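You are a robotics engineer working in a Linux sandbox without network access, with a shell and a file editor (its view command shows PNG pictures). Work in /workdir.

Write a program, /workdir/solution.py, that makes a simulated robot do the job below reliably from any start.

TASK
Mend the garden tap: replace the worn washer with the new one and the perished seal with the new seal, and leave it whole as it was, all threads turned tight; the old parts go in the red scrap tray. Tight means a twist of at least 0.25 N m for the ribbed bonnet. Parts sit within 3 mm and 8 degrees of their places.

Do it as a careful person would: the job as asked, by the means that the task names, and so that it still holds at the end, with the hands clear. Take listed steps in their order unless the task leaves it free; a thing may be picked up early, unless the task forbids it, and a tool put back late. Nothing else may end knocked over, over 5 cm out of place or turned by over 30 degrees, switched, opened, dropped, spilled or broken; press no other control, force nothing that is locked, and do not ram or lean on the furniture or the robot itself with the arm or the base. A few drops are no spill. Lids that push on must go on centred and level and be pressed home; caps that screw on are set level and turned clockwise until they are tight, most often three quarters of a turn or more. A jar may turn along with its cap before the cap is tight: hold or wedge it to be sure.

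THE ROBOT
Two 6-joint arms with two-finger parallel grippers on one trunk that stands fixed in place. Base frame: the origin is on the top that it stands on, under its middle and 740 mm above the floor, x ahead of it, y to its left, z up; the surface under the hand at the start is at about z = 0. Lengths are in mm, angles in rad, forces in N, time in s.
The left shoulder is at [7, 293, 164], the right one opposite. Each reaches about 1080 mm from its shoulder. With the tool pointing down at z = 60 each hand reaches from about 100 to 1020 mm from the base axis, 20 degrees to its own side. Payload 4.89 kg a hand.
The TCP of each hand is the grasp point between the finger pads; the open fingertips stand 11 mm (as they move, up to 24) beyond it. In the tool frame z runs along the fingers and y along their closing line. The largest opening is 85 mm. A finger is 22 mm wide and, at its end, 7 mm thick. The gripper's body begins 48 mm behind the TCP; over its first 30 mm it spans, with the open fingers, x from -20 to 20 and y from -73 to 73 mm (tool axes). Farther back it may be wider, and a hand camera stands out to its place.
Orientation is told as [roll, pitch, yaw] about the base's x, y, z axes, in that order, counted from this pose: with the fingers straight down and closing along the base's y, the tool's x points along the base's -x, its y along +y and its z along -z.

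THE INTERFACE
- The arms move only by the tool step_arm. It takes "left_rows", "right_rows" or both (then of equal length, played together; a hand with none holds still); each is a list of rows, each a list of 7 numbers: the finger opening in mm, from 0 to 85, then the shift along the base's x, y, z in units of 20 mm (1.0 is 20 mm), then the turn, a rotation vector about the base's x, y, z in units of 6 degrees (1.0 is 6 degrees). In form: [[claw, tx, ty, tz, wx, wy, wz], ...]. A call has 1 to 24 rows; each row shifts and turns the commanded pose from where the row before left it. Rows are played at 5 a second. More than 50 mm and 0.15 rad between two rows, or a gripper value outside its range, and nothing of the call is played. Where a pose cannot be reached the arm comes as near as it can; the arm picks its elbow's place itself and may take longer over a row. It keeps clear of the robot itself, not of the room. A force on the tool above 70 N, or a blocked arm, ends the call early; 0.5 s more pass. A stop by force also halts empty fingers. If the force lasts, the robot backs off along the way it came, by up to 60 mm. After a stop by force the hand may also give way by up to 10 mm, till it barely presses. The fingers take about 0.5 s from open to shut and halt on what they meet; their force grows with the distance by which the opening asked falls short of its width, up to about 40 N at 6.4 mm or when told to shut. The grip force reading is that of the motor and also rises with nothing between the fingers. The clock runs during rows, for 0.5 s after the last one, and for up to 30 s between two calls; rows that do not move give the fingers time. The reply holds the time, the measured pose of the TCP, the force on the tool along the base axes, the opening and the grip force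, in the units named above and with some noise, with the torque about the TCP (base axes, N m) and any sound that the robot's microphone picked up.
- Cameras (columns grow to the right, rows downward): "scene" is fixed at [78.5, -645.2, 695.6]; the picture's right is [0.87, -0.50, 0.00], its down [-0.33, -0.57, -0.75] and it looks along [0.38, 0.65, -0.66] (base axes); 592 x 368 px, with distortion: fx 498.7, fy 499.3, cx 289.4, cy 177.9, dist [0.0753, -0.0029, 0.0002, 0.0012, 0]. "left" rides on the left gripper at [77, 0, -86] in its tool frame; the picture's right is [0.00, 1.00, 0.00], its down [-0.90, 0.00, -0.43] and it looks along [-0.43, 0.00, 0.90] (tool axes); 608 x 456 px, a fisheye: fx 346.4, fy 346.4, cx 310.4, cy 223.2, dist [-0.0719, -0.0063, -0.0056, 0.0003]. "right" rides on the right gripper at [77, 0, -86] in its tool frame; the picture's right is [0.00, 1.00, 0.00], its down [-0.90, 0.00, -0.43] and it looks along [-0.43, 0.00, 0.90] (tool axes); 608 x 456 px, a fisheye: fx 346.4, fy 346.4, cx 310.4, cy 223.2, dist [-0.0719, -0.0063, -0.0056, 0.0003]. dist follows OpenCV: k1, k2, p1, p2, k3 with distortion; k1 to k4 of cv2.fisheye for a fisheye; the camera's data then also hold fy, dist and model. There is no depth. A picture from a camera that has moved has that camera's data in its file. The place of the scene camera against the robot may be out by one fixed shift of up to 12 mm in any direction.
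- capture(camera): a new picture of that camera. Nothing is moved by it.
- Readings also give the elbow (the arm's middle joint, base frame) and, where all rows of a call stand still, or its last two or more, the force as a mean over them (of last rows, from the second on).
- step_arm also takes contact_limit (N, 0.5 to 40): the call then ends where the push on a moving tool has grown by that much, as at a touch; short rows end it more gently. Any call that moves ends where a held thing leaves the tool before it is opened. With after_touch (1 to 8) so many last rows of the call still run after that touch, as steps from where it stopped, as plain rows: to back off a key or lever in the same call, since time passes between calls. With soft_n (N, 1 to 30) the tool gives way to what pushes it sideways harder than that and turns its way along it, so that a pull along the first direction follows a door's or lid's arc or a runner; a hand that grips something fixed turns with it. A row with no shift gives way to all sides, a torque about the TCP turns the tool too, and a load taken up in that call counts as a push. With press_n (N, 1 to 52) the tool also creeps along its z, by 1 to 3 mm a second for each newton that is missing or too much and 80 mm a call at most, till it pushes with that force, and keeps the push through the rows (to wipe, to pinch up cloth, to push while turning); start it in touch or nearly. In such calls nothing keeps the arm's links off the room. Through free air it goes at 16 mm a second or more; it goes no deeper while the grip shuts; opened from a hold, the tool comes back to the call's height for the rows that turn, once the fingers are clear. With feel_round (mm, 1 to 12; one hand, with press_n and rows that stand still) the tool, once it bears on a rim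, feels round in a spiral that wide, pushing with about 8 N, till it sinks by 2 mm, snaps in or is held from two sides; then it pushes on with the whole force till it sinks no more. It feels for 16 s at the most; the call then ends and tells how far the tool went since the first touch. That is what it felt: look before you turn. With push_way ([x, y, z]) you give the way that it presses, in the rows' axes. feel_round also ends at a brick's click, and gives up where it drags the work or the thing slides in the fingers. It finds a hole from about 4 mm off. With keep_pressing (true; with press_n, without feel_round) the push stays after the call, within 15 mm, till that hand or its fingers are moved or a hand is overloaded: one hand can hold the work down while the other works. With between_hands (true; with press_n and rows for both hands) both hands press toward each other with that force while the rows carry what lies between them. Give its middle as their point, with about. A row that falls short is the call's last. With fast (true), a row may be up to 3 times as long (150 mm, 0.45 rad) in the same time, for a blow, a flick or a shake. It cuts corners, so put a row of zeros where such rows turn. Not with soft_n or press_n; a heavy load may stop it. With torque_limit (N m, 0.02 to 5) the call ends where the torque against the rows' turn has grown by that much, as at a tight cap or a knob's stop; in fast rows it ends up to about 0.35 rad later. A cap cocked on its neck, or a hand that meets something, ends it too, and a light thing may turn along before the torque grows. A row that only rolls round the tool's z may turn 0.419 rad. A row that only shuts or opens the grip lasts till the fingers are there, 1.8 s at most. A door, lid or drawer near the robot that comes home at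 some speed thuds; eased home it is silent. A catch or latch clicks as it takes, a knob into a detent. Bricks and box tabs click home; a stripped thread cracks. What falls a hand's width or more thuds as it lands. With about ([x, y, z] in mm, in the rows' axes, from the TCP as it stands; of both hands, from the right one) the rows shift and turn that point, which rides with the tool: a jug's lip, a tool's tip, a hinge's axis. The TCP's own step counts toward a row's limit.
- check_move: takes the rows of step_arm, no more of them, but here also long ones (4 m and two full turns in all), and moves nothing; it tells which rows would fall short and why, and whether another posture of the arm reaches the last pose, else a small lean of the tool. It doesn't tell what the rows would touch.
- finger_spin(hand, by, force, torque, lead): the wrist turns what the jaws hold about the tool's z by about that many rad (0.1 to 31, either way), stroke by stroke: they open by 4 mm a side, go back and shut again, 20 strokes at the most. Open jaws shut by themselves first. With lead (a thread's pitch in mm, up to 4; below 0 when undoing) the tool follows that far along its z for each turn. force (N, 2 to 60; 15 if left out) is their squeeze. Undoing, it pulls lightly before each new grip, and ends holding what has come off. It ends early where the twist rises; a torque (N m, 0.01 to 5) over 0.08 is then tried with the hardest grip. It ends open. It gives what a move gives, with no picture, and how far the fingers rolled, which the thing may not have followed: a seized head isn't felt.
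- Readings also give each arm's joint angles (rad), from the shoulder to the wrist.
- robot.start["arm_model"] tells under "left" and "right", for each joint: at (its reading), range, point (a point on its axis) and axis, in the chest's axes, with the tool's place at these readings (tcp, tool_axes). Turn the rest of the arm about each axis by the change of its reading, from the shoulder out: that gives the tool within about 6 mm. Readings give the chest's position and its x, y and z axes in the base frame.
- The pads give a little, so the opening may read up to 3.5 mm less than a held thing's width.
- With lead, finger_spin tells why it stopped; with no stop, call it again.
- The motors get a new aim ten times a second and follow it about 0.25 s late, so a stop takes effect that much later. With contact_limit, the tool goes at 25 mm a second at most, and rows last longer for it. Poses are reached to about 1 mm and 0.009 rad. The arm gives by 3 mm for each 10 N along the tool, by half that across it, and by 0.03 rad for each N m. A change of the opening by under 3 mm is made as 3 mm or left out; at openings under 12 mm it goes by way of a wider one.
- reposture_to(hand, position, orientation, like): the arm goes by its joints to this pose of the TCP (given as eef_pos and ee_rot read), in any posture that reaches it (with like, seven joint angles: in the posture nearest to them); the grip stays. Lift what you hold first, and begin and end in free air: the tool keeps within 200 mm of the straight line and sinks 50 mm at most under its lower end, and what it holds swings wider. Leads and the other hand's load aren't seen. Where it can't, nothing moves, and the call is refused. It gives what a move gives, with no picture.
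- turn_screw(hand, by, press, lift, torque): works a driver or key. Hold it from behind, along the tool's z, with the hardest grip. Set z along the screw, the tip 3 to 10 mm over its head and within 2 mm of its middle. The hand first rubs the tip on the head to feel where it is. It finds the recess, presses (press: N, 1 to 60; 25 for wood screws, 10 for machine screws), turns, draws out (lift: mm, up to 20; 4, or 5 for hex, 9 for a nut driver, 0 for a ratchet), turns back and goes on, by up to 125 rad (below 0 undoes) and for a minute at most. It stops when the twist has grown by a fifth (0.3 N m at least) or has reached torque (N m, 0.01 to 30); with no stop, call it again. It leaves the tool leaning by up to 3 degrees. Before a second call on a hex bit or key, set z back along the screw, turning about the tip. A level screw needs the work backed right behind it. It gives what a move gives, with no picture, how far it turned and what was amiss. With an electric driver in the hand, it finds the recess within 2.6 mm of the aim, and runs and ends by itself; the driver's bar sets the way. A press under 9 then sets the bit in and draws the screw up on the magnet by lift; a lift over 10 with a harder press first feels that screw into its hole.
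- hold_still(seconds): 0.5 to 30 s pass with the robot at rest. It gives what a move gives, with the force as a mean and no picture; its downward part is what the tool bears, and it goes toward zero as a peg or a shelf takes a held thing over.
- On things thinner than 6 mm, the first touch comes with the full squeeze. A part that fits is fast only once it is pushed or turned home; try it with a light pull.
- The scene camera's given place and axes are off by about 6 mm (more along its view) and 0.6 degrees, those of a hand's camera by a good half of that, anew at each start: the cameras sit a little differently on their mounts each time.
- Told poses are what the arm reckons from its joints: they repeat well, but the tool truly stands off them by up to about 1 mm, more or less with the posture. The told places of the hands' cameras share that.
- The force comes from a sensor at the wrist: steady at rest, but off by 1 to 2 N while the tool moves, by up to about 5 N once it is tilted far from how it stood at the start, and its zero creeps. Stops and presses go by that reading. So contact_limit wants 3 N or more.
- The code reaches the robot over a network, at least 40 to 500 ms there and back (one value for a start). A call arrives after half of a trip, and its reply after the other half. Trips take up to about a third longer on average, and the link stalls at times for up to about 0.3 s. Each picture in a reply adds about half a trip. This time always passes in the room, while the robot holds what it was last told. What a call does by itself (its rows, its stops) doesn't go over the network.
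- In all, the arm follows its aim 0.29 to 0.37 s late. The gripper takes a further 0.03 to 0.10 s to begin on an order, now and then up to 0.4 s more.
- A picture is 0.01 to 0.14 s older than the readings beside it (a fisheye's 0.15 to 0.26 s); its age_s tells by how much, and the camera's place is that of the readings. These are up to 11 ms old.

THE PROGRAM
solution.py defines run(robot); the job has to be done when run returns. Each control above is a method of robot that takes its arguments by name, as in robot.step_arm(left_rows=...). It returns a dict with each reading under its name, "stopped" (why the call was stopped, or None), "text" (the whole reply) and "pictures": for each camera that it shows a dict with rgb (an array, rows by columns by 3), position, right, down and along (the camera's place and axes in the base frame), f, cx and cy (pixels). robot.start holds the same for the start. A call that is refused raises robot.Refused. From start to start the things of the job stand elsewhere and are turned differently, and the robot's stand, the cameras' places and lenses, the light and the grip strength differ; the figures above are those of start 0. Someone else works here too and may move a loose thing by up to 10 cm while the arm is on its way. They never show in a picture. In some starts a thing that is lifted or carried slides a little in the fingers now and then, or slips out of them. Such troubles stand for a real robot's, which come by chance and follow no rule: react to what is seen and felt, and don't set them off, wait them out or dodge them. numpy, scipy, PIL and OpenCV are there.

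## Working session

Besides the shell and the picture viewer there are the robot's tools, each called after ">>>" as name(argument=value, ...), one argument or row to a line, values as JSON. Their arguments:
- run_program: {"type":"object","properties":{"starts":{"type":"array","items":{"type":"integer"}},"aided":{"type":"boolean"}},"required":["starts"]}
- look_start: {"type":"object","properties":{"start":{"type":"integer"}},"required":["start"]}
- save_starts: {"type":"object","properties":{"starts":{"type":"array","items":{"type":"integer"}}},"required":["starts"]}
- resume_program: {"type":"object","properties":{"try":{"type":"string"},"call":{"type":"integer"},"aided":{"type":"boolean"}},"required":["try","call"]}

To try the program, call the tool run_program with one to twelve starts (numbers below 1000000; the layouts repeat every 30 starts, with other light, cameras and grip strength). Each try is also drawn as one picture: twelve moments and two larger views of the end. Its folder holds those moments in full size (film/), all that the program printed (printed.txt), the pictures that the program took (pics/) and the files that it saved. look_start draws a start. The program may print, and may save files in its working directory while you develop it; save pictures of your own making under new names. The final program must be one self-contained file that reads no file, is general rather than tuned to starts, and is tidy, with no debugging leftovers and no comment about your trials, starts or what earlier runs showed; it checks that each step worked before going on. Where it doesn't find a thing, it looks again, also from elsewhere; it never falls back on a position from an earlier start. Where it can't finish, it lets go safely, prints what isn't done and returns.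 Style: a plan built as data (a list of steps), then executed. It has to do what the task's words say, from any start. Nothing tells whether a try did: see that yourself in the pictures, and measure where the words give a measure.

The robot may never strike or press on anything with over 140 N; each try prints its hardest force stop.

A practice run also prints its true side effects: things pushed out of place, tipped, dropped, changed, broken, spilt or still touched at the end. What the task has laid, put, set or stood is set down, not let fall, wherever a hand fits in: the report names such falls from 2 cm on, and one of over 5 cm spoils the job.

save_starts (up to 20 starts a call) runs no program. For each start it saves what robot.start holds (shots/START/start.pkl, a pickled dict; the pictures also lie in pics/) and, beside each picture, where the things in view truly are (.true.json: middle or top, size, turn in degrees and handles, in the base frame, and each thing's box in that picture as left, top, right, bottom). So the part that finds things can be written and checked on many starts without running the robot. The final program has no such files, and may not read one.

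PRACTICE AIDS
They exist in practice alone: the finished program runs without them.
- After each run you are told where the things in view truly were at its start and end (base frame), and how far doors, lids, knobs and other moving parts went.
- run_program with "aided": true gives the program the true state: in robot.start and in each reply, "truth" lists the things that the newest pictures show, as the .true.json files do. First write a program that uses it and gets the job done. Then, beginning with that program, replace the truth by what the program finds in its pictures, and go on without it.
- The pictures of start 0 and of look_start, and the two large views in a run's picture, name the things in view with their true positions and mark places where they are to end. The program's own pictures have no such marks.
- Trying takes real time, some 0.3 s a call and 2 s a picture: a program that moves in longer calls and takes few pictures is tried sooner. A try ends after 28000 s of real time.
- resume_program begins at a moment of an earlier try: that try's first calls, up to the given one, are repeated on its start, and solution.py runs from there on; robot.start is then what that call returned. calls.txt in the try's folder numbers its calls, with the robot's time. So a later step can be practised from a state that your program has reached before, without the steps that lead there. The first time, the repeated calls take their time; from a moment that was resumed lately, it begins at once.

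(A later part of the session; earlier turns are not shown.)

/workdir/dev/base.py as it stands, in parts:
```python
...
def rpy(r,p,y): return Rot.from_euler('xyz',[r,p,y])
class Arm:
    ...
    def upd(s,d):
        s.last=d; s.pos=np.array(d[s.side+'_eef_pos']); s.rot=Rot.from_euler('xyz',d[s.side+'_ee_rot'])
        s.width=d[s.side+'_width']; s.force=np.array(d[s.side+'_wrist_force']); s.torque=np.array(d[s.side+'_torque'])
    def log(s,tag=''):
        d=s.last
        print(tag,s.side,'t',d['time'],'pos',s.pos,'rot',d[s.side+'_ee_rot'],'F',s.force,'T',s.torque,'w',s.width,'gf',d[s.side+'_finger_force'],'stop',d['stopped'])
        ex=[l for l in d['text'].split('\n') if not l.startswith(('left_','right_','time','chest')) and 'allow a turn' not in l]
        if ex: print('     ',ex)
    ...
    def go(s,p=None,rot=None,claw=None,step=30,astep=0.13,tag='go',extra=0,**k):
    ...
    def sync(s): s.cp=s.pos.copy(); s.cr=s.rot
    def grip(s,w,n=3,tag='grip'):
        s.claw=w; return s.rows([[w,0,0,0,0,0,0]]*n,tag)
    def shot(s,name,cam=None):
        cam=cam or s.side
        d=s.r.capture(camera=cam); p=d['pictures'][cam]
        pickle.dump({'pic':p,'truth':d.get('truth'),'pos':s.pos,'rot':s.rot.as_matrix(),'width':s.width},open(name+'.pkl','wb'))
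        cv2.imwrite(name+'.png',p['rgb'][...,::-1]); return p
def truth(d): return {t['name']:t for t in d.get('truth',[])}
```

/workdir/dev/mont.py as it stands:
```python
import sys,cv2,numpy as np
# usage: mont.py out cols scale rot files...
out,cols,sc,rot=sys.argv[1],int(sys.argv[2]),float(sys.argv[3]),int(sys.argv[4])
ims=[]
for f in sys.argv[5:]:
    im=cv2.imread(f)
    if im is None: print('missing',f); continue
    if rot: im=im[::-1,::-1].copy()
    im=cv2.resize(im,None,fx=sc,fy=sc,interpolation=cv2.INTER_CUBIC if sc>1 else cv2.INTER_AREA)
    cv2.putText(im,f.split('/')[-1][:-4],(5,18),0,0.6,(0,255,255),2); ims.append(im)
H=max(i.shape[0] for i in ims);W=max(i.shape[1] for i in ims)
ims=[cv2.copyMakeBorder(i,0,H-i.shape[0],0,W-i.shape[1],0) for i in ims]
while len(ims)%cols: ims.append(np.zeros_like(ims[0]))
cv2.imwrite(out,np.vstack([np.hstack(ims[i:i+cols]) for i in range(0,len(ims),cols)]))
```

>>> run_program(
  starts=[0],
  aided=true,
)

```text
start 0: the program ran to its end; ended at 87 s after 54 calls; force stops 0; side effects: tap knob is still touched; picture: runs/004_start0/film.png
truly, at the start (base frame, mm): new washer middle [427.0, -39.0, 16.0], turned 81.0 degrees; new seal middle [307.0, -209.0, 21.0], turned -127.0 degrees; ribbed bonnet middle [268.0, -50.0, 110.0], turned -90.0 degrees; blue handwheel middle [268.0, -50.0, 152.0], turned -90.0 degrees; perished seal middle [268.0, -50.0, 90.0], turned -90.0 degrees; tap scrap top [288.0, 200.0, 4.0], turned -90.0 degrees; garden tap leaflet middle [560.0, -97.0, 133.0], turned -92.0 degrees; red scrap tray middle [288.0, 200.0, 11.0], turned -90.0 degrees; single bobbin block middle [307.0, -209.0, 11.0], turned -127.0 degrees
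truly, at the end (base frame, mm): new washer middle [427.0, -39.0, 16.0], turned 81.0 degrees; new seal middle [307.0, -209.0, 21.0], turned -127.0 degrees; brass spindle middle [268.0, -50.0, 125.0], turned -90.0 degrees; ribbed bonnet middle [268.0, -50.0, 110.0], turned -90.0 degrees; blue handwheel middle [268.0, -49.0, 205.0], turned -90.0 degrees; perished seal middle [268.0, -50.0, 90.0], turned -90.0 degrees; tap scrap top [288.0, 200.0, 4.0], turned -90.0 degrees; single bobbin block middle [307.0, -209.0, 11.0], turned -127.0 degrees; garden tap leaflet middle [560.0, -97.0, 133.0], turned -92.0 degrees; red scrap tray middle [288.0, 200.0, 11.0], turned -90.0 degrees; lid middle [678.0, 430.0, 153.0], turned -90.0 degrees; penetrating oil can middle [678.0, 430.0, 81.0], turned -90.0 degrees
f 39.4 stop None
pull right t 78.6 pos [268.3 -49.2 180.6] rot [0.0, 0.0, 0.0] F [-0.5 -0.4 -0.8] T [ 0.05 -0.06  0.  ] w 40.2 gf 40.1 stop None
pull right t 80.3 pos [268.2 -49.3 183.4] rot [0.0, 0.0, 0.0] F [ 0.3  0.3 -2. ] T [-0.05  0.05  0.  ] w 40.2 gf 39.4 stop None
pull right t 81.9 pos [268.3 -49.1 185.2] rot [0.0, 0.0, 0.0] F [ 0.2  1.1 -1.2] T [-0.15  0.03  0.  ] w 40.2 gf 39.6 stop None
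pull right t 83.6 pos [268.4 -49.1 187.2] rot [0.0, 0.0, 0.0] F [-0.2  0.7 -0.9] T [-0.11 -0.03 -0.01] w 40.2 gf 39.9 stop None
go right t 85.4 pos [268.2 -49.2 217.3] rot [0.0, 0.0, 0.0] F [-0.5 -0.3 -1.2] T [ 0.04 -0.06  0.01] w 40.2 gf 38.7 stop None
{'new washer': {'name': 'new washer', 'centre': [427.0, -39.0, 16.0], 'size': [19.0, 19.0, 32.0], 'yaw': 81.0, 'tilt': 0, 'foot_top_z': [0.0, 33.0]}, 'new seal': {'name': 'new seal', 'centre': [307.0, -209.0, 21.0], 'size': [37.0, 37.0, 4.0], 'yaw': -127.0, 'tilt': 0, 'foot_top_z': [19.0, 23.0]}, 'brass spindle': {'name': 'brass spindle', 'centre': [268.0, -50.0, 125.0], 'size': [20.0, 20.0, 60.0], 'yaw': -90.0, 'tilt': 0, 'foot_top_z': [95.0, 155.0]}, 'ribbed bonnet': {'name': 'ribbed bonnet', 'centre': [268.0, -50.0, 110.0], 'size': [38.0, 38.0, 37.0], 'yaw': -90.0, 'tilt': 0, 'foot_top_z': [92.0, 129.0]}, 'blue handwheel': {'name': 'blue handwheel', 'centre': [268.0, -49.0, 205.0], 'size': [41.0, 41.0, 22.0], 'yaw': -90.0, 'tilt': 0, 'foot_top_z': [194.0, 216.0]}, 'perished seal': {'name': 'perished seal', 'centre': [268.0, -50.0, 90.0], 'size': [37.0, 37.0, 4.0], 'yaw': -90.0, 'tilt': 0, 'foot_top_z': [88.0, 92.0]}, 'tap scrap': {'name': 'tap scrap', 'top': [288.0, 200.0, 4.0], 'size': [124.0, 84.0], 'yaw': -90.0}, 'single bobbin block': {'name': 'single bobbin block', 'centre': [307.0, -209.0, 11.0], 'size': [60.0, 60.0, 22.0], 'yaw': -127.0, 'tilt': 0, 'foot_top_z': [0.0, 22.0]}, 'garden tap leaflet': {'name': 'garden tap leaflet', 'centre': [560.0, -97.0, 133.0], 'size': [420.0, 193.0, 265.0], 'yaw': -92.0, 'tilt': 0, 'foot_top_z': [0.0, 265.0]}, 'red scrap tray': {'name': 'red scrap tray', 'centre': [288.0, 200.0, 11.0], 'size': [130.0, 90.0, 22.0], 'yaw': -90.0, 'tilt': 0, 'foot_top_z': [0.0, 22.0]}, 'lid': {'name':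 'lid', 'centre': [678.0, 430.0, 153.0], 'size': [66.0, 66.0, 46.0], 'yaw': -90.0, 'tilt': 0, 'foot_top_z': [130.0, 176.0]}, 'penetrating oil can': {'name': 'penetrating oil can', 'centre': [678.0, 430.0, 81.0], 'size': [66.0, 66.0, 162.0], 'yaw': -90.0, 'tilt': 0, 'foot_top_z': [0.0, 162.0]}}
```

```bash
cd /workdir; R=runs/004_start0; grep -A1 -E "^(touch|pull|grip)" $R/printed.txt | grep -v "^--" | cut -c1-220; tail -5 $R/calls.txt; python3 dev/mont.py v/a.png 3 1 1 $R/{f0,f20,h0,h1,h2,h3}.png
```

```text
grip right t 10.1 pos [ 379.9 -329.9   34.4] rot [0.0, 0.0, 0.0] F [ 0.1 -0.2 -0.8] T [0.03 0.02 0.03] w 85.0 gf 0.0 stop None
touch85 right t 13.7 pos [ 380.  -330.    11.1] rot [0.0, 0.0, 0.0] F [ 0.8 -0.4  0.7] T [0.07 0.06 0.01] w 85.0 gf 0.5 stop stopped in row 14 (right hand): the force on the tool changed by as much as was asked; the comm
      ["stopped in row 14 (right hand): the force on the tool changed by as much as was asked; the commanded pose now lies on the row's line, as far along as the tool got"]
grip right t 17.6 pos [ 379.8 -329.9   32.1] rot [0.0, 0.0, 0.0] F [-0.3  0.  -0.9] T [ 0.   -0.03  0.  ] w 60.5 gf 0.1 stop None
touch60 right t 20.3 pos [ 380.2 -330.    19. ] rot [0.0, 0.0, 0.0] F [0.6 0.1 0.1] T [-0.04  0.04  0.01] w 60.5 gf 0.2 stop stopped in row 9 (right hand): the force on the tool changed by as much as was asked; the comma
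      ["stopped in row 9 (right hand): the force on the tool changed by as much as was asked; the commanded pose now lies on the row's line, as far along as the tool got"]
grip right t 24.2 pos [ 379.8 -330.1   31.6] rot [0.0, 0.0, 0.0] F [ 0.2  0.5 -0.9] T [-0.07  0.03  0.01] w 45.1 gf 0.0 stop None
touch45 right t 26.6 pos [ 379.9 -330.2   21.7] rot [0.0, 0.0, 0.0] F [0.4 0.5 0. ] T [-0.07  0.04  0.03] w 45.1 gf 0.1 stop stopped in row 8 (right hand): the force on the tool changed by as much as was asked; the comma
      ["stopped in row 8 (right hand): the force on the tool changed by as much as was asked; the commanded pose now lies on the row's line, as far along as the tool got"]
grip right t 30.6 pos [ 379.9 -330.    32. ] rot [0.0, 0.0, 0.0] F [ 0.1  0.1 -0.7] T [-0.01  0.    0.01] w 38.5 gf 0.1 stop None
touch38 right t 32.9 pos [ 380.  -330.2   22.8] rot [0.0, 0.0, 0.0] F [ 0.7 -0.2 -0.2] T [0.03 0.06 0.01] w 38.5 gf 0.0 stop stopped in row 7 (right hand): the force on the tool changed by as much as was asked; the comma
      ["stopped in row 7 (right hand): the force on the tool changed by as much as was asked; the commanded pose now lies on the row's line, as far along as the tool got"]
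grip right t 36.8 pos [ 379.8 -329.9   32.1] rot [0.0, 0.0, 0.0] F [ 0.1 -0.2 -0.6] T [ 0.03  0.02 -0.01] w 20.3 gf 0.0 stop None
touch20 right t 39.0 pos [ 379.7 -330.1   24.1] rot [0.0, 0.0, 0.0] F [-0.3  0.  -0.5] T [ 0.   -0.08  0.01] w 20.3 gf 0.2 stop stopped in row 6 (right hand): the force on the tool changed by as much as was asked; the co
      ["stopped in row 6 (right hand): the force on the tool changed by as much as was asked; the commanded pose now lies on the row's line, as far along as the tool got"]
grip right t 42.9 pos [ 380.1 -329.4   32.1] rot [0.0, 0.0, 0.0] F [-0.7  0.1 -0.5] T [ 0.   -0.11  0.  ] w 8.8 gf 0.0 stop None
touch8 right t 45.1 pos [ 380.1 -329.3   24.6] rot [0.0, 0.0, 0.0] F [-0.7 -0.6 -0.6] T [ 0.07 -0.08  0.01] w 8.8 gf 0.1 stop stopped in row 7 (right hand): the force on the tool changed by as much as was asked; the comm
      ["stopped in row 7 (right hand): the force on the tool changed by as much as was asked; the commanded pose now lies on the row's line, as far along as the tool got"]
grip right t 49.0 pos [ 379.7 -330.1   31.5] rot [0.0, 0.0, 0.0] F [ 0.7 -0.2 -0.8] T [ 0.02  0.11 -0.01] w 0.0 gf 32.0 stop None
touch0 right t 51.2 pos [ 380.  -330.5   24.1] rot [0.0, 0.0, 0.0] F [ 0.7  0.1 -0.6] T [-0.02  0.07  0.02] w 0.0 gf 31.6 stop stopped in row 7 (right hand): the force on the tool changed by as much as was asked; the com
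      ["stopped in row 7 (right hand): the force on the tool changed by as much as was asked; the commanded pose now lies on the row's line, as far along as the tool got"]
grip right t 63.2 pos [267.7 -49.5 163.4] rot [0.002, 0.0, 0.0] F [ 0.1 -0.6  0. ] T [0.08 0.09 0.01] w 40.2 gf 39.3 stop None
pull right t 65.4 pos [267.8 -49.5 164.7] rot [0.0, 0.0, 0.0] F [ 0.3 -0.5 -2.2] T [0.03 0.05 0.01] w 40.2 gf 40.0 stop None
pull right t 67.1 pos [267.8 -49.6 164.7] rot [0.002, 0.0, 0.0] F [ 0.4 -0.6 -6.3] T [0.1  0.01 0.  ] w 40.2 gf 40.0 stop None
pull right t 68.7 pos [267.7 -49.7 164.7] rot [0.004, 0.0, 0.0] F [  0.6  -0.5 -13.3] T [0.14 0.01 0.01] w 40.2 gf 39.6 stop None
pull right t 70.4 pos [268.4 -49.1 171.2] rot [0.002, 0.0, 0.0] F [ 0.6 -0.4 -0.7] T [0.06 0.09 0.  ] w 40.2 gf 40.4 stop None
      ['heard: pop']
pull right t 72.0 pos [268.4 -49.1 172.9] rot [0.0, 0.0, 0.0] F [ 0.3 -0.3 -0.8] T [ 0.03  0.06 -0.01] w 40.2 gf 39.7 stop None
pull right t 73.7 pos [268.4 -49.2 175. ] rot [0.0, 0.0, 0.0] F [ 0.5 -0.7 -0.9] T [0.08 0.1  0.  ] w 40.2 gf 39.7 stop None
pull right t 75.3 pos [268.3 -49.1 176.8] rot [0.0, 0.0, 0.0] F [ 0.2  0.  -1.9] T [-0.01  0.03 -0.01] w 40.2 gf 40.0 stop None
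pull right t 77.0 pos [268.2 -49.1 178.8] rot [0.0, 0.0, 0.0] F [-0.1  0.4 -1.9] T [-0.05 -0.02  0.01] w 40.2 gf 39.4 stop None
pull right t 78.6 pos [268.3 -49.2 180.6] rot [0.0, 0.0, 0.0] F [-0.5 -0.4 -0.8] T [ 0.05 -0.06  0.  ] w 40.2 gf 40.1 stop None
pull right t 80.3 pos [268.2 -49.3 183.4] rot [0.0, 0.0, 0.0] F [ 0.3  0.3 -2. ] T [-0.05  0.05  0.  ] w 40.2 gf 39.4 stop None
pull right t 81.9 pos [268.3 -49.1 185.2] rot [0.0, 0.0, 0.0] F [ 0.2  1.1 -1.2] T [-0.15  0.03  0.  ] w 40.2 gf 39.6 stop None
pull right t 83.6 pos [268.4 -49.1 187.2] rot [0.0, 0.0, 0.0] F [-0.2  0.7 -0.9] T [-0.11 -0.03 -0.01] w 40.2 gf 39.9 stop None
go right t 85.4 pos [268.2 -49.2 217.3] rot [0.0, 0.0, 0.0] F [-0.5 -0.3 -1.2] T [ 0.04 -0.06  0.01] w 40.2 gf 38.7 stop None
50 84.0 s capture
51 85.4 s step_arm
52 85.8 s capture
53 86.4 s capture
54 87.0 s capture
```

View /workdir/v/a.png

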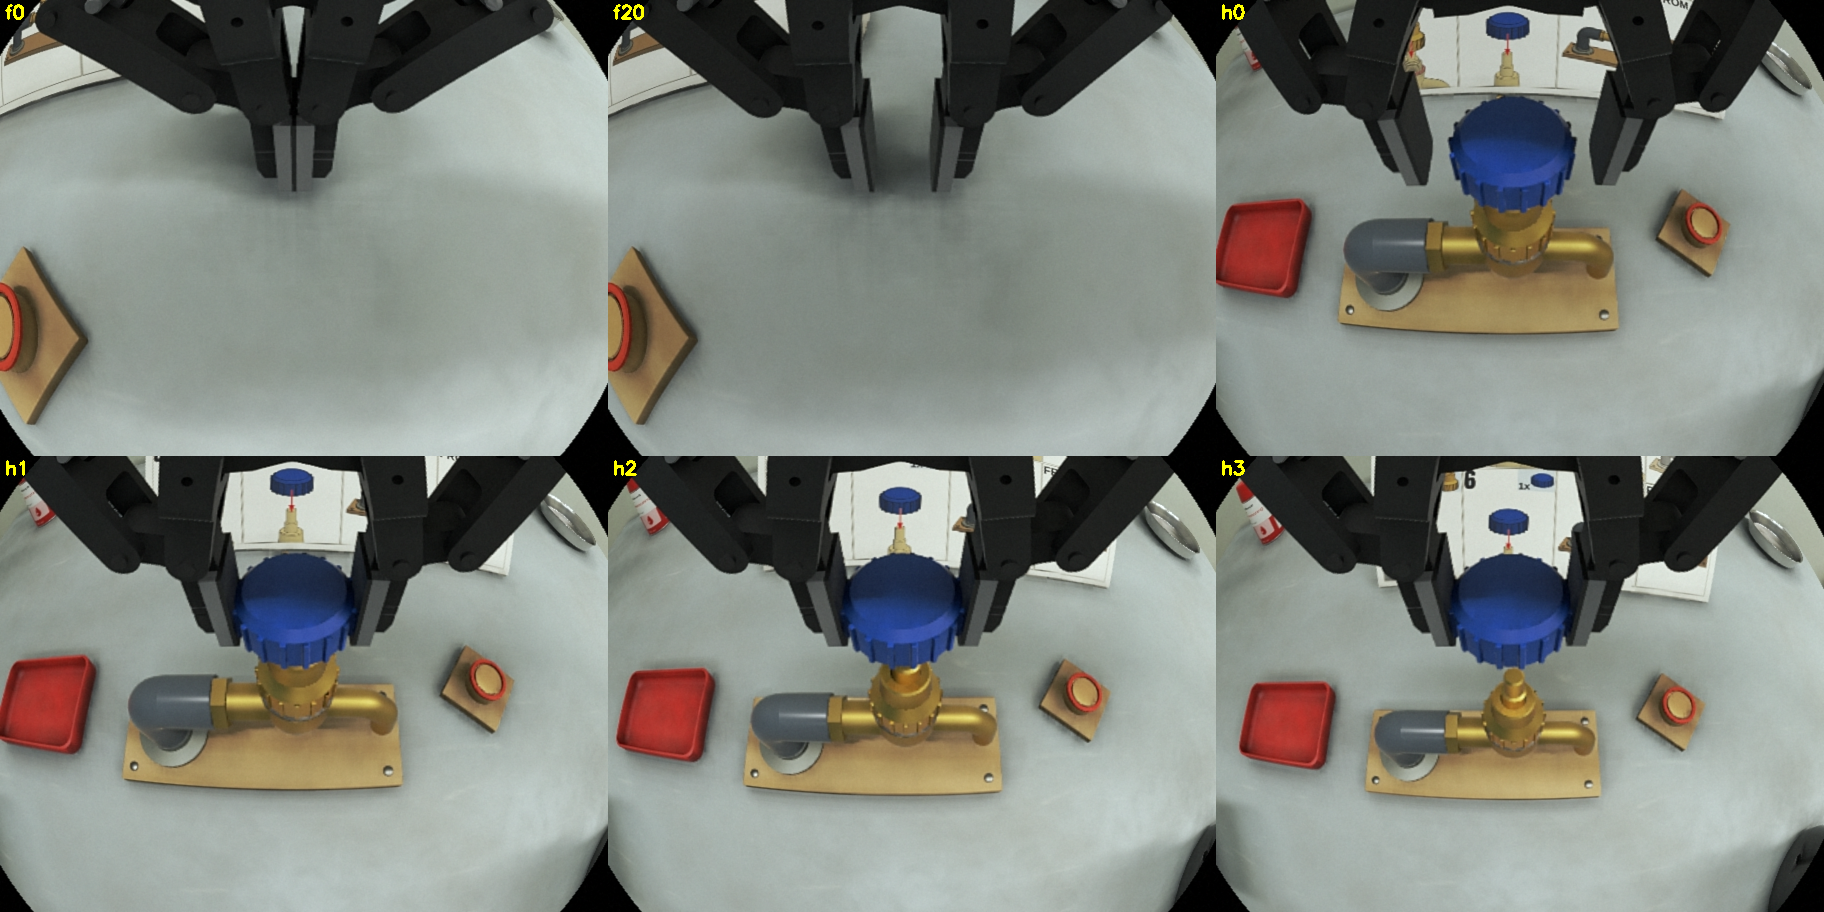

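```bash
cd /workdir; cat >> dev/base.py <<'EOF'
def tr(robot,names=None,cam='scene'):
    T=truth(robot.capture(camera=cam))
    print('   TRUTH',[(n,t.get('centre'),t.get('yaw'),t.get('tilt'),t.get('foot_top_z')) for n,t in T.items() if (names is None or any(k in n for k in names))]); return T
EOF
cat > dev/e3.py <<'EOF'
def run(robot):
    A=Arm(robot,'right')
    A.go([400,-140,217],rpy(0,0,0))
    A.go([400,-140,32])
    A.go([400,-140,15],step=2,contact_limit=3,tag='setdown')
    A.grip(60); A.go([400,-140,70]); A.shot('k0'); tr(robot,['wheel'])
    A.go([400,-140,220]); A.go([268,-50,220],rpy(0,0,-1.5)); 
    A.go([268,-50,165]); A.shot('b0')
    A.go([268,-50,117]); A.shot('b1')
    A.grip(0,5); A.shot('b2')
    for i in range(24):
        A.go(rot=rpy(0,0,0.04 if i<6 else 0.2)*A.cr,astep=0.3,extra=2,tag='turn')
        if i%4==3: tr(robot,['bonnet','spindle'])
    A.shot('b3')
EOF
cat dev/base.py dev/e3.py > solution.py
```

```text
(no output)
```

>>> resume_program(
  try="004_start0",
  call=54,
  aided=true,
)

```text
start 0: the program ran to its end; ended at 155 s after 46 calls; force stops 0; side effects: tap bonnet is still touched; picture: runs/005_start0/film.png
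truly, at the start (base frame, mm): new washer middle [427.0, -39.0, 16.0], turned 81.0 degrees; new seal middle [307.0, -209.0, 21.0], turned -127.0 degrees; ribbed bonnet middle [268.0, -50.0, 110.0], turned -90.0 degrees; blue handwheel middle [268.0, -50.0, 152.0], turned -90.0 degrees; perished seal middle [268.0, -50.0, 90.0], turned -90.0 degrees; tap scrap top [288.0, 200.0, 4.0], turned -90.0 degrees; garden tap leaflet middle [560.0, -97.0, 133.0], turned -92.0 degrees; red scrap tray middle [288.0, 200.0, 11.0], turned -90.0 degrees; single bobbin block middle [307.0, -209.0, 11.0], turned -127.0 degrees
truly, at the end (base frame, mm): new washer middle [427.0, -39.0, 16.0], turned 81.0 degrees; new seal middle [307.0, -209.0, 21.0], turned -127.0 degrees; brass spindle middle [268.0, -50.0, 125.0], turned -90.0 degrees; ribbed bonnet middle [268.0, -50.0, 111.0], turned 132.0 degrees; blue handwheel middle [400.0, -140.0, 11.0], turned -90.0 degrees; perished seal middle [268.0, -50.0, 90.0], turned -90.0 degrees; tap scrap top [288.0, 200.0, 4.0], turned -90.0 degrees; single bobbin block middle [307.0, -209.0, 11.0], turned -127.0 degrees; red scrap tray middle [288.0, 200.0, 11.0], turned -90.0 degrees; garden tap leaflet middle [560.0, -97.0, 133.0], turned -92.0 degrees; lid middle [678.0, 430.0, 153.0], turned -90.0 degrees; penetrating oil can middle [678.0, 430.0, 81.0], turned -90.0 degrees
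-0.02] w 38.1 gf 39.1 stop None
turn right t 130.5 pos [268.2 -50.1 118.1] rot [0.004, 0.0, -0.262] F [-0.3 -0.1  3. ] T [-0.18 -0.07 -0.02] w 38.1 gf 40.0 stop None
turn right t 132.2 pos [268.2 -50.1 118.2] rot [0.003, -0.002, -0.057] F [0.4 0.3 2.6] T [-0.18  0.01  0.06] w 38.1 gf 40.0 stop None
   TRUTH [('brass spindle', [268.0, -50.0, 125.0], -90.0, 0, [95.0, 155.0]), ('ribbed bonnet', [268.0, -50.0, 111.0], -5.0, 0, [92.0, 129.0])]
turn right t 134.4 pos [268.1 -50.1 118.2] rot [0.002, -0.002, 0.14] F [ 2.1 -2.8  4.3] T [-0.08 -0.08 -0.03] w 38.1 gf 39.4 stop None
turn right t 136.1 pos [267.9 -50.2 118.1] rot [0.0, -0.004, 0.339] F [ 0.5 -0.5  2. ] T [0.25 0.24 0.01] w 38.1 gf 39.5 stop None
turn right t 137.7 pos [267.9 -50.2 118.1] rot [0.0, -0.004, 0.538] F [-0.8  0.9  3. ] T [-0.17 -0.2   0.05] w 38.1 gf 39.9 stop None
turn right t 139.4 pos [267.9 -50.2 118.1] rot [-0.002, -0.003, 0.738] F [ 2.7 -2.2  2.7] T [-0.11 -0.23  0.  ] w 38.1 gf 39.7 stop None
   TRUTH [('brass spindle', [268.0, -50.0, 125.0], -90.0, 0, [95.0, 155.0]), ('ribbed bonnet', [268.0, -50.0, 111.0], 41.0, 0, [92.0, 129.0])]
turn right t 141.6 pos [267.9 -50.2 118.2] rot [-0.003, -0.003, 0.936] F [ 3.6 -3.1  3. ] T [ 0.23  0.43 -0.03] w 38.1 gf 39.9 stop None
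turn right t 143.3 pos [267.9 -50.2 118.2] rot [-0.005, -0.004, 1.136] F [ 3.1 -3.1  3.6] T [ 0.2   0.29 -0.04] w 38.1 gf 39.5 stop None
turn right t 144.9 pos [267.9 -50.2 118.2] rot [-0.006, -0.003, 1.339] F [ 2.1 -2.4  3. ] T [ 0.01 -0.1  -0.03] w 38.1 gf 39.5 stop None
turn right t 146.6 pos [268.  -50.1 118.3] rot [-0.005, 0.002, 1.539] F [ 2.2 -2.1  5.3] T [-0.06 -0.05 -0.04] w 38.1 gf 39.4 stop None
   TRUTH [('brass spindle', [268.0, -50.0, 125.0], -90.0, 0, [95.0, 155.0]), ('ribbed bonnet', [268.0, -50.0, 111.0], 87.0, 0, [93.0, 130.0])]
turn right t 148.8 pos [268.  -50.1 118.4] rot [-0.005, 0.002, 1.737] F [ 2.3 -2.1  3.7] T [ 0.09 -0.1  -0.04] w 38.1 gf 39.7 stop None
turn right t 150.4 pos [268.  -50.2 118.4] rot [-0.005, 0.002, 1.939] F [ 2.7 -1.8  4.4] T [-0.09 -0.16 -0.02] w 38.1 gf 39.3 stop None
turn right t 152.1 pos [268.  -50.2 118.5] rot [-0.005, 0.002, 2.14] F [ 2.2 -3.3  5.6] T [ 0.09  0.05 -0.02] w 38.1 gf 39.2 stop None
turn right t 153.8 pos [268.  -50.2 118.6] rot [-0.005, 0.003, 2.335] F [ 2.6 -2.4  4.2] T [ 0.04  0.05 -0.04] w 38.1 gf 39.6 stop None
   TRUTH [('brass spindle', [268.0, -50.0, 125.0], -90.0, 0, [95.0, 155.0]), ('ribbed bonnet', [268.0, -50.0, 111.0], 132.0, 0, [93.0, 130.0])]
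```

```bash
cd /workdir; R=runs/005_start0; head -32 $R/printed.txt | cut -c1-180; tail -2 $R/calls.txt; python3 dev/mont.py v/a.png 3 1 1 $R/{k0,b0,b1,b2,b3}.png
```

```text
go right t 89.5 pos [ 400.1 -140.4  216.8] rot [0.0, 0.0, 0.0] F [ 0.1  0.  -1.4] T [-0.02  0.01  0.02] w 40.2 gf 39.4 stop None
go right t 91.9 pos [ 399.9 -139.8   32.6] rot [0.0, 0.0, 0.0] F [ 0.5 -0.4  0. ] T [0.05 0.06 0.03] w 40.2 gf 39.7 stop None
setdown right t 94.3 pos [ 400.3 -140.    23.1] rot [0.0, 0.0, 0.0] F [ 0.6 -0.5  0.1] T [0.04 0.04 0.01] w 40.2 gf 39.9 stop stopped in row 8 (right hand): the force on the tool c
      ["stopped in row 8 (right hand): the force on the tool changed by as much as was asked; the commanded pose now lies on the row's line, as far along as the tool got"]
grip right t 96.2 pos [ 400.3 -140.    23. ] rot [0.0, 0.0, 0.0] F [ 0.4 -0.7 -0.2] T [0.09 0.06 0.01] w 60.9 gf 0.1 stop None
go right t 97.6 pos [ 399.6 -140.    69.7] rot [0.0, 0.0, 0.0] F [-0.1 -0.3 -0.7] T [ 0.03 -0.01  0.  ] w 60.9 gf 0.0 stop None
   TRUTH [('blue handwheel', [400.0, -140.0, 11.0], -90.0, 0, [0.0, 22.0])]
go right t 100.8 pos [ 399.3 -140.   220. ] rot [0.002, -0.002, 0.0] F [-0.4 -0.3 -1.7] T [ 0.04 -0.05  0.  ] w 60.9 gf 0.0 stop None
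go right t 104.3 pos [267.5 -49.8 219.9] rot [-0.004, 0.0, -1.501] F [ 0.2 -0.2 -1.2] T [0.04 0.03 0.01] w 60.9 gf 0.1 stop None
go right t 105.7 pos [267.7 -49.9 164.7] rot [-0.005, -0.002, -1.498] F [ 0.  -0.6 -0.3] T [ 0.07 -0.01  0.03] w 60.9 gf 0.0 stop None
go right t 107.8 pos [267.6 -50.3 116.9] rot [-0.005, 0.0, -1.498] F [ 0.2 -0.7  0. ] T [0.1  0.03 0.  ] w 60.9 gf 0.0 stop None
grip right t 110.6 pos [268.3 -50.2 117.7] rot [0.0, 0.0, -1.501] F [ 2.5 -2.3  2.3] T [ 0.11 -0.03 -0.04] w 38.1 gf 39.9 stop None
turn right t 112.9 pos [268.2 -49.9 117.7] rot [0.003, -0.002, -1.459] F [ 2.9 -1.6  2.2] T [ 0.03  0.04 -0.02] w 38.1 gf 39.9 stop None
turn right t 114.5 pos [268.2 -49.9 117.7] rot [0.003, -0.002, -1.424] F [-0.1 -0.8  3. ] T [ 0.11  0.07 -0.02] w 38.1 gf 39.6 stop None
turn right t 116.2 pos [268.2 -49.9 117.7] rot [0.004, -0.002, -1.381] F [ 2.6 -2.3  2. ] T [ 0.07 -0.02 -0.02] w 38.1 gf 40.1 stop None
turn right t 117.8 pos [268.2 -50.  117.8] rot [0.003, 0.0, -1.34] F [ 2.5 -2.9  2.6] T [ 0.14  0.02 -0.03] w 38.1 gf 39.2 stop None
   TRUTH [('brass spindle', [268.0, -50.0, 125.0], -90.0, 0, [95.0, 155.0]), ('ribbed bonnet', [268.0, -50.0, 110.0], -79.0, 0, [92.0, 129.0])]
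turn right t 120.0 pos [268.2 -50.  117.8] rot [0.003, 0.0, -1.299] F [-0.3 -0.3  1.6] T [ 0.02  0.   -0.03] w 38.1 gf 39.8 stop None
turn right t 121.7 pos [268.2 -50.  117.8] rot [0.003, 0.0, -1.264] F [-0.6 -0.1  2.7] T [-0.03 -0.01 -0.03] w 38.1 gf 39.7 stop None
turn right t 123.3 pos [268.2 -50.  117.9] rot [0.004, 0.0, -1.063] F [ 0.1 -0.3  3.1] T [-0.03  0.06 -0.02] w 38.1 gf 39.8 stop None
turn right t 125.0 pos [268.2 -50.  117.9] rot [0.004, 0.0, -0.862] F [-0.4 -0.5  2.9] T [0.1  0.04 0.02] w 38.1 gf 39.4 stop None
   TRUTH [('brass spindle', [268.0, -50.0, 125.0], -90.0, 0, [95.0, 155.0]), ('ribbed bonnet', [268.0, -50.0, 110.0], -52.0, 0, [92.0, 129.0])]
turn right t 127.2 pos [268.2 -50.  118. ] rot [0.004, 0.0, -0.659] F [ 0.1 -0.7  2. ] T [ 0.1  -0.05 -0.02] w 38.1 gf 40.0 stop None
turn right t 128.9 pos [268.2 -50.1 118. ] rot [0.004, 0.0, -0.461] F [-1.5 -1.3  3.1] T [ 0.01 -0.16 -0.02] w 38.1 gf 39.1 stop None
turn right t 130.5 pos [268.2 -50.1 118.1] rot [0.004, 0.0, -0.262] F [-0.3 -0.1  3. ] T [-0.18 -0.07 -0.02] w 38.1 gf 40.0 stop None
turn right t 132.2 pos [268.2 -50.1 118.2] rot [0.003, -0.002, -0.057] F [0.4 0.3 2.6] T [-0.18  0.01  0.06] w 38.1 gf 40.0 stop None
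   TRUTH [('brass spindle', [268.0, -50.0, 125.0], -90.0, 0, [95.0, 155.0]), ('ribbed bonnet', [268.0, -50.0, 111.0], -5.0, 0, [92.0, 129.0])]
turn right t 134.4 pos [268.1 -50.1 118.2] rot [0.002, -0.002, 0.14] F [ 2.1 -2.8  4.3] T [-0.08 -0.08 -0.03] w 38.1 gf 39.4 stop None
turn right t 136.1 pos [267.9 -50.2 118.1] rot [0.0, -0.004, 0.339] F [ 0.5 -0.5  2. ] T [0.25 0.24 0.01] w 38.1 gf 39.5 stop None
turn right t 137.7 pos [267.9 -50.2 118.1] rot [0.0, -0.004, 0.538] F [-0.8  0.9  3. ] T [-0.17 -0.2   0.05] w 38.1 gf 39.9 stop None
turn right t 139.4 pos [267.9 -50.2 118.1] rot [-0.002, -0.003, 0.738] F [ 2.7 -2.2  2.7] T [-0.11 -0.23  0.  ] w 38.1 gf 39.7 stop None
   TRUTH [('brass spindle', [268.0, -50.0, 125.0], -90.0, 0, [95.0, 155.0]), ('ribbed bonnet', [268.0, -50.0, 111.0], 41.0, 0, [92.0, 129.0])]
99 154.1 s capture
100 154.7 s capture
```

View /workdir/v/a.png

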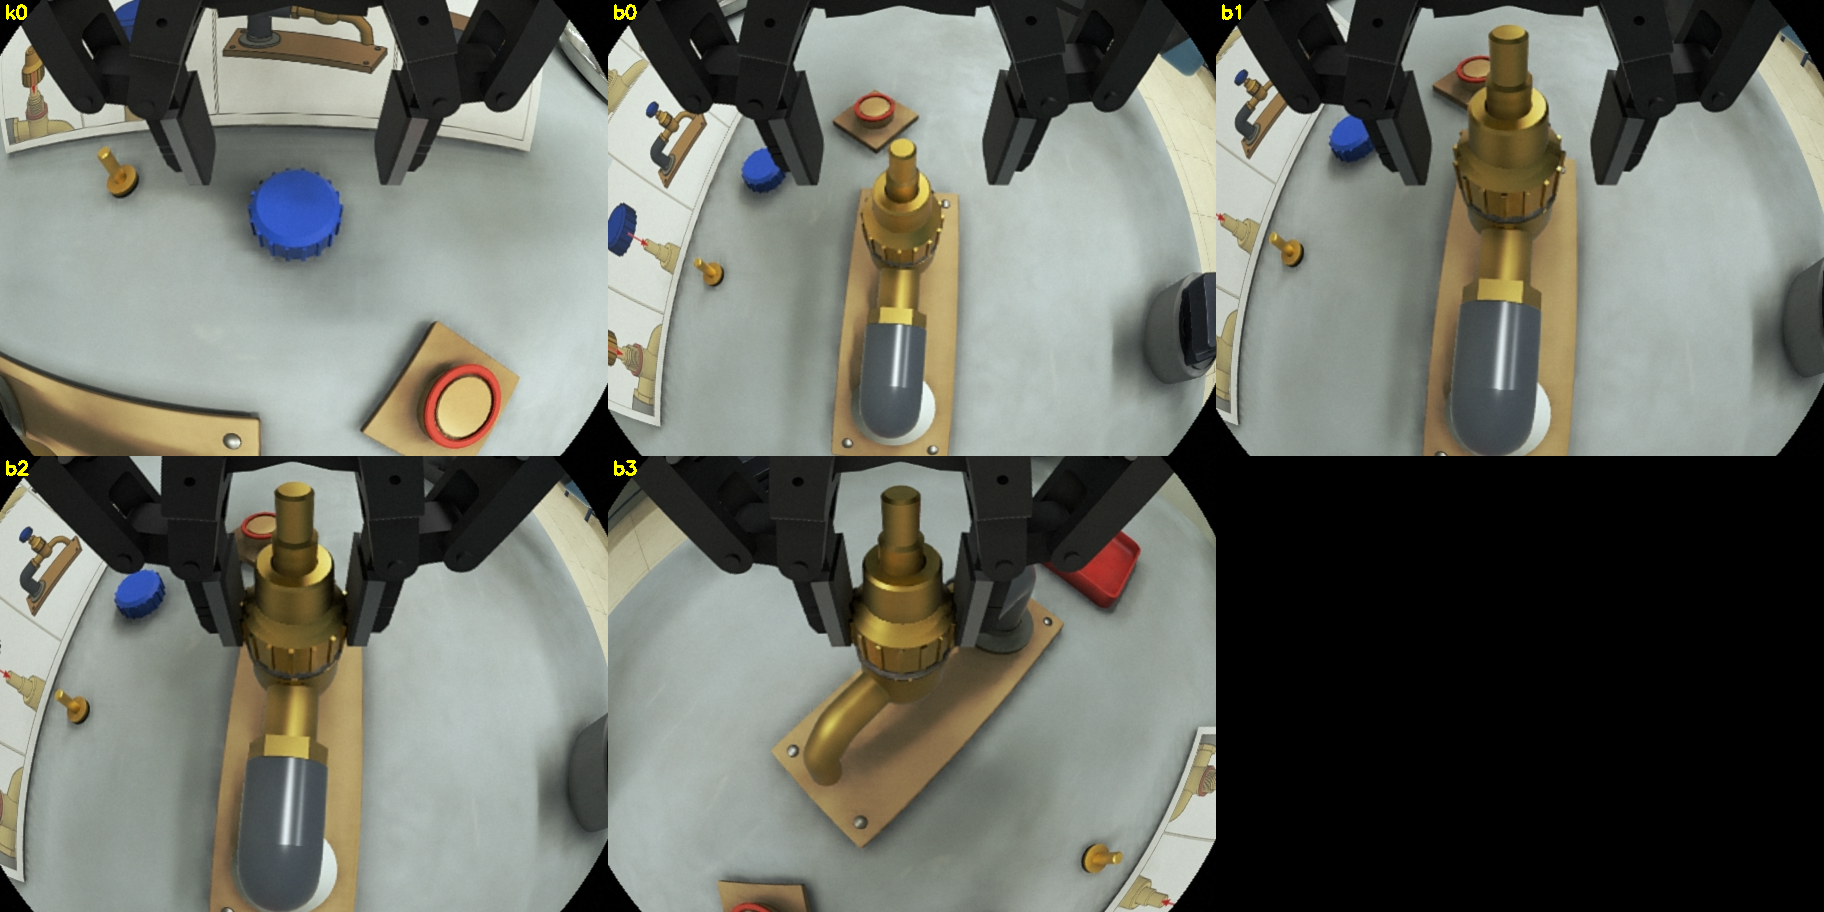

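```bash
cd /workdir; cat >> dev/base.py <<'EOF'
def spin(A,**k):
    d=A.r.finger_spin(hand=A.side,**k); A.upd(d); A.log('spin'); A.sync(); print({k:v for k,v in d.items() if not k.startswith(('left','right','chest','text','truth','pictures'))}); return d
EOF
cat > dev/e4.py <<'EOF'
def run(robot):
    print(time.time())
    A=Arm(robot,'right')
    A.grip(50); A.go(rot=rpy(0,0,-1.5),astep=0.4)
    spin(A,by=-25,force=20,lead=-1.5)
    tr(robot,['bonnet','spindle']); A.shot('c0')
    if A.width>42: return
    A.claw=0
    A.go(A.cp+[0,0,10],step=3,contact_limit=8); A.shot('c1')
    A.go(A.cp+[0,0,60],step=10); A.shot('c2')
    tr(robot,['bonnet','spindle'])
    A.go([380,-230,200],rpy(0,0,0))
    A.go([380,-230,35])
    A.go([380,-230,15],step=2,contact_limit=3,tag='setdown')
    A.grip(60); A.go([380,-230,80]); A.shot('c3'); tr(robot,['bonnet'])
    A.go([380,-230,220]); A.go([230,-50,200],rpy(0,-0.7,0)); A.go([230,-50,140]); A.shot('c4')
    A.go([230,-50,200]); A.go([268,-50,200],rpy(0,0,-1.5),claw=35); 
    A.go([268,-50,150]); A.shot('c5'); A.grip(0,5); A.shot('c6')
    A.go(A.cp+[0,0,10],step=2,contact_limit=8); tr(robot,['spindle'])
    print(time.time())
EOF
cat dev/base.py dev/e4.py > solution.py
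```

```text
(no output)
```

>>> resume_program(
  try="005_start0",
  call=100,
  aided=true,
)

```text
start 0: the program ran to its end; ended at 226 s after 5 calls; force stops 0; side effects: none; picture: runs/006_start0/film.png
truly, at the start (base frame, mm): new washer middle [427.0, -39.0, 16.0], turned 81.0 degrees; new seal middle [307.0, -209.0, 21.0], turned -127.0 degrees; ribbed bonnet middle [268.0, -50.0, 110.0], turned -90.0 degrees; blue handwheel middle [268.0, -50.0, 152.0], turned -90.0 degrees; perished seal middle [268.0, -50.0, 90.0], turned -90.0 degrees; tap scrap top [288.0, 200.0, 4.0], turned -90.0 degrees; garden tap leaflet middle [560.0, -97.0, 133.0], turned -92.0 degrees; red scrap tray middle [288.0, 200.0, 11.0], turned -90.0 degrees; single bobbin block middle [307.0, -209.0, 11.0], turned -127.0 degrees
truly, at the end (base frame, mm): new washer middle [427.0, -39.0, 16.0], turned 81.0 degrees; new seal middle [307.0, -209.0, 21.0], turned -127.0 degrees; brass spindle middle [268.0, -50.0, 125.0], turned -90.0 degrees; ribbed bonnet middle [268.0, -50.0, 115.0], turned 108.0 degrees; blue handwheel middle [400.0, -140.0, 11.0], turned -90.0 degrees; perished seal middle [268.0, -50.0, 90.0], turned -90.0 degrees; tap scrap top [288.0, 200.0, 4.0], turned -90.0 degrees; single bobbin block middle [307.0, -209.0, 11.0], turned -127.0 degrees; red scrap tray middle [288.0, 200.0, 11.0], turned -90.0 degrees; garden tap leaflet middle [560.0, -97.0, 133.0], turned -92.0 degrees; lid middle [678.0, 430.0, 153.0], turned -90.0 degrees; penetrating oil can middle [678.0, 430.0, 81.0], turned -90.0 degrees
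1798440481.2281215
grip right t 157.2 pos [268.  -50.1 118.5] rot [-0.005, 0.004, 2.337] F [ 0.4  0.3 -1.4] T [-0.05  0.06  0.  ] w 50.0 gf 0.1 stop None
go right t 159.2 pos [266.7 -49.2 116.4] rot [0.003, -0.002, -2.475] F [ 0.3  0.  -1.1] T [0.02 0.04 0.01] w 50.0 gf 0.1 stop None
      ['right hand out of reach, approached as far as the arm can: row 5 (row 5: joint 6 at its end (1 is at the shoulder); short by 1.0 mm and 0.279 rad)']
spin right t 224.2 pos [267.8 -50.3 120.7] rot [-0.007, 0.009, -2.829] F [-0.1 -0.6 -0.5] T [ 0.08 -0.01  0.01] w 57.0 gf 0.1 stop None
      ['fingers rolled: -12.217', 'strokes: 5']
{'stopped': None, 'time': 224.2, 'fingers rolled': -12.217, 'strokes': 5}
   TRUTH [('brass spindle', [268.0, -50.0, 125.0], -90.0, 0, [95.0, 155.0]), ('ribbed bonnet', [268.0, -50.0, 115.0], 108.0, 0, [97.0, 134.0])]
```

```bash
cd /workdir; cat >> dev/base.py <<'EOF'
def roll(A,ang,dz=0,step=0.4,tag='roll',extra=0,**k):
    n=int(np.ceil(abs(ang)/step)); 
    if dz: n=int(np.ceil(abs(ang)/min(step,0.14))) if k.pop('slow',False) else n
    rows=[[A.claw,0,0,dz/n/20,0,0,ang/n/np.radians(6)]]*n+[[A.claw,0,0,0,0,0,0]]*extra
    while rows:
        d=A.rows(rows[:24],tag,**k); rows=rows[24:]
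        if d['stopped']: A.sync(); return d
    A.cp=A.cp+[0,0,dz]; A.cr=rpy(0,0,ang)*A.cr
    return d
EOF
cat > dev/e4.py <<'EOF'
def run(robot):
    A=Arm(robot,'right'); A.claw=52
    A.go([268,-50,121],rpy(0,0,-2.83)); roll(A,-2.83); roll(A,-2.0)
    A.go([268,-50,121],rpy(0,0,-2.0))
    free=False
    for i in range(4):
        A.grip(0,3)
        A.go(A.cp+[0,0,1.5],extra=2,tag='pull')
        for j in range(5):
            try: roll(A,1.0,dz=0.32,extra=2)
            except robot.Refused as e:
                print(e); roll(A,1.0,extra=2); A.go(A.cp+[0,0,0.32])
            if A.force[2]>-2.5:
                A.go(A.cp+[0,0,1.5],extra=2,tag='pull')
                if A.force[2]>-2.5: 
                    A.go(A.cp+[0,0,1.5],extra=2,tag='pull')
                    if A.force[2]>-2.5: free=True; break
        tr(robot,['bonnet','spindle'])
        if free: break
        A.grip(52); A.sync(); roll(A,-5.0); A.go([268,-50,A.cp[2]],rpy(0,0,-2.0))
    A.shot('c0')
    if not free: return
    A.go(A.cp+[0,0,10],step=3,contact_limit=8); A.shot('c1')
    A.go(A.cp+[0,0,60],step=10); A.shot('c2')
    tr(robot,['bonnet','spindle'])
    roll(A,-A.cr.as_euler('xyz')[2])
    A.go([380,-230,200],rpy(0,0,0))
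    A.go([380,-230,35])
    A.go([380,-230,15],step=2,contact_limit=3,tag='setdown')
    A.grip(60); A.go([380,-230,80]); A.shot('c3'); tr(robot,['bonnet'])
    A.go([380,-230,220]); A.go([230,-50,200],rpy(0,-0.7,0)); A.go([230,-50,140]); A.shot('c4')
    A.go([230,-50,200]); A.go([268,-50,200],rpy(0,0,-1.5),claw=35); 
    A.go([268,-50,150]); A.shot('c5'); A.grip(0,5); A.shot('c6')
    A.go(A.cp+[0,0,10],step=2,contact_limit=8); tr(robot,['spindle'])
EOF
cat dev/base.py dev/e4.py > solution.py; tail -1 runs/006_start0/calls.txt
```

```text
105 225.2 s capture
```

>>> resume_program(
  try="006_start0",
  call=105,
  aided=true,
)

```text
start 0: the program ran to its end; ended at 315 s after 52 calls; force stops 0; side effects: tap spindle is still touched; picture: runs/007_start0/film.png
truly, at the start (base frame, mm): new washer middle [427.0, -39.0, 16.0], turned 81.0 degrees; new seal middle [307.0, -209.0, 21.0], turned -127.0 degrees; ribbed bonnet middle [268.0, -50.0, 110.0], turned -90.0 degrees; blue handwheel middle [268.0, -50.0, 152.0], turned -90.0 degrees; perished seal middle [268.0, -50.0, 90.0], turned -90.0 degrees; tap scrap top [288.0, 200.0, 4.0], turned -90.0 degrees; garden tap leaflet middle [560.0, -97.0, 133.0], turned -92.0 degrees; red scrap tray middle [288.0, 200.0, 11.0], turned -90.0 degrees; single bobbin block middle [307.0, -209.0, 11.0], turned -127.0 degrees
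truly, at the end (base frame, mm): new washer middle [427.0, -39.0, 16.0], turned 81.0 degrees; new seal middle [307.0, -209.0, 21.0], turned -127.0 degrees; brass spindle middle [267.0, -50.0, 135.0], turned -90.0 degrees; ribbed bonnet middle [380.0, -230.0, 19.0], turned 150.0 degrees; blue handwheel middle [400.0, -140.0, 11.0], turned -90.0 degrees; worn washer middle [268.0, -50.0, 104.0], turned -90.0 degrees; perished seal middle [268.0, -50.0, 90.0], turned -90.0 degrees; tap scrap top [288.0, 200.0, 4.0], turned -90.0 degrees; single bobbin block middle [307.0, -209.0, 11.0], turned -127.0 degrees; red scrap tray middle [288.0, 200.0, 11.0], turned -90.0 degrees; garden tap leaflet middle [560.0, -97.0, 133.0], turned -92.0 degrees; lid middle [678.0, 430.0, 153.0], turned -90.0 degrees; penetrating oil can middle [678.0, 430.0, 81.0], turned -90.0 degrees
-0.01] w 37.4 gf 39.8 stop None
   TRUTH [('brass spindle', [268.0, -50.0, 125.0], -90.0, 0, [95.0, 155.0]), ('ribbed bonnet', [269.0, -50.0, 194.0], -39.0, 0, [176.0, 213.0])]
roll right t 283.9 pos [268.4 -50.4 201.6] rot [-0.002, 0.0, 0.0] F [-0.4 -0.8 -2.1] T [ 0.1  -0.04  0.01] w 37.4 gf 39.2 stop None
go right t 286.5 pos [ 379.8 -230.4  201.4] rot [-0.002, 0.0, 0.0] F [ 0.1 -0.8 -1.6] T [0.1  0.01 0.02] w 37.4 gf 39.6 stop None
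go right t 288.8 pos [ 380.3 -230.2   36.4] rot [-0.002, 0.0, 0.0] F [ 0.4 -0.5 -1.5] T [0.07 0.06 0.02] w 37.4 gf 39.7 stop None
setdown right t 291.2 pos [ 380.6 -230.3   25.7] rot [-0.002, 0.0, 0.0] F [ 0.5 -0.2 -0.3] T [0.02 0.05 0.02] w 37.4 gf 39.6 stop stopped in row 8 (right hand): the force on the tool changed by as much as was asked; the commanded pose now lies on the row's line, as far along as the tool got
      ["stopped in row 8 (right hand): the force on the tool changed by as much as was asked; the commanded pose now lies on the row's line, as far along as the tool got"]
grip right t 293.1 pos [ 380.5 -230.3   25.7] rot [-0.002, 0.0, 0.0] F [ 0.7 -0.1 -0.2] T [0.01 0.1  0.02] w 59.8 gf 0.0 stop None
go right t 294.5 pos [ 379.8 -229.8   79.8] rot [-0.002, 0.0, 0.0] F [ 0.1 -0.8 -1.2] T [0.12 0.02 0.01] w 59.8 gf 0.1 stop None
   TRUTH [('ribbed bonnet', [380.0, -230.0, 19.0], 150.0, 0, [0.0, 37.0])]
go right t 297.7 pos [ 379.3 -230.   220. ] rot [-0.002, 0.0, 0.0] F [ 0.2 -1.  -1.4] T [0.13 0.03 0.  ] w 59.8 gf 0.0 stop None
go right t 300.4 pos [228.7 -49.6 200.2] rot [0.002, -0.7, 0.002] F [-0.5  1.2  0.5] T [-0.13 -0.02 -0.06] w 59.8 gf 0.0 stop None
go right t 301.8 pos [229.7 -50.  140.1] rot [0.003, -0.7, 0.004] F [ 0.   1.2 -0.2] T [-0.15 -0.02 -0.05] w 59.8 gf 0.0 stop None
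go right t 303.9 pos [229.6 -50.  199.8] rot [0.004, -0.698, 0.004] F [ 0.3  0.9 -0.8] T [-0.11 -0.05 -0.05] w 59.8 gf 0.0 stop None
go right t 307.5 pos [266.8 -49.6 199.7] rot [0.002, 0.005, -1.499] F [-0.4 -0.5 -0.2] T [ 0.06 -0.05  0.01] w 35.3 gf 0.0 stop None
go right t 309.0 pos [266.9 -49.8 150.1] rot [0.004, 0.003, -1.497] F [ 0.4 -0.1 -0.9] T [0.02 0.06 0.01] w 35.3 gf 0.0 stop None
grip right t 311.8 pos [267.  -49.7 150.4] rot [0.004, 0.005, -1.497] F [ 0.4 -0.4 -0.5] T [0.08 0.04 0.01] w 12.9 gf 40.1 stop None
go right t 314.4 pos [266.8 -49.6 160.3] rot [0.004, 0.005, -1.497] F [-0.5 -0.2 -1.9] T [ 0.04 -0.07  0.  ] w 12.9 gf 40.0 stop None
   TRUTH [('brass spindle', [267.0, -50.0, 135.0], -90.0, 1, [104.0, 165.0])]
```

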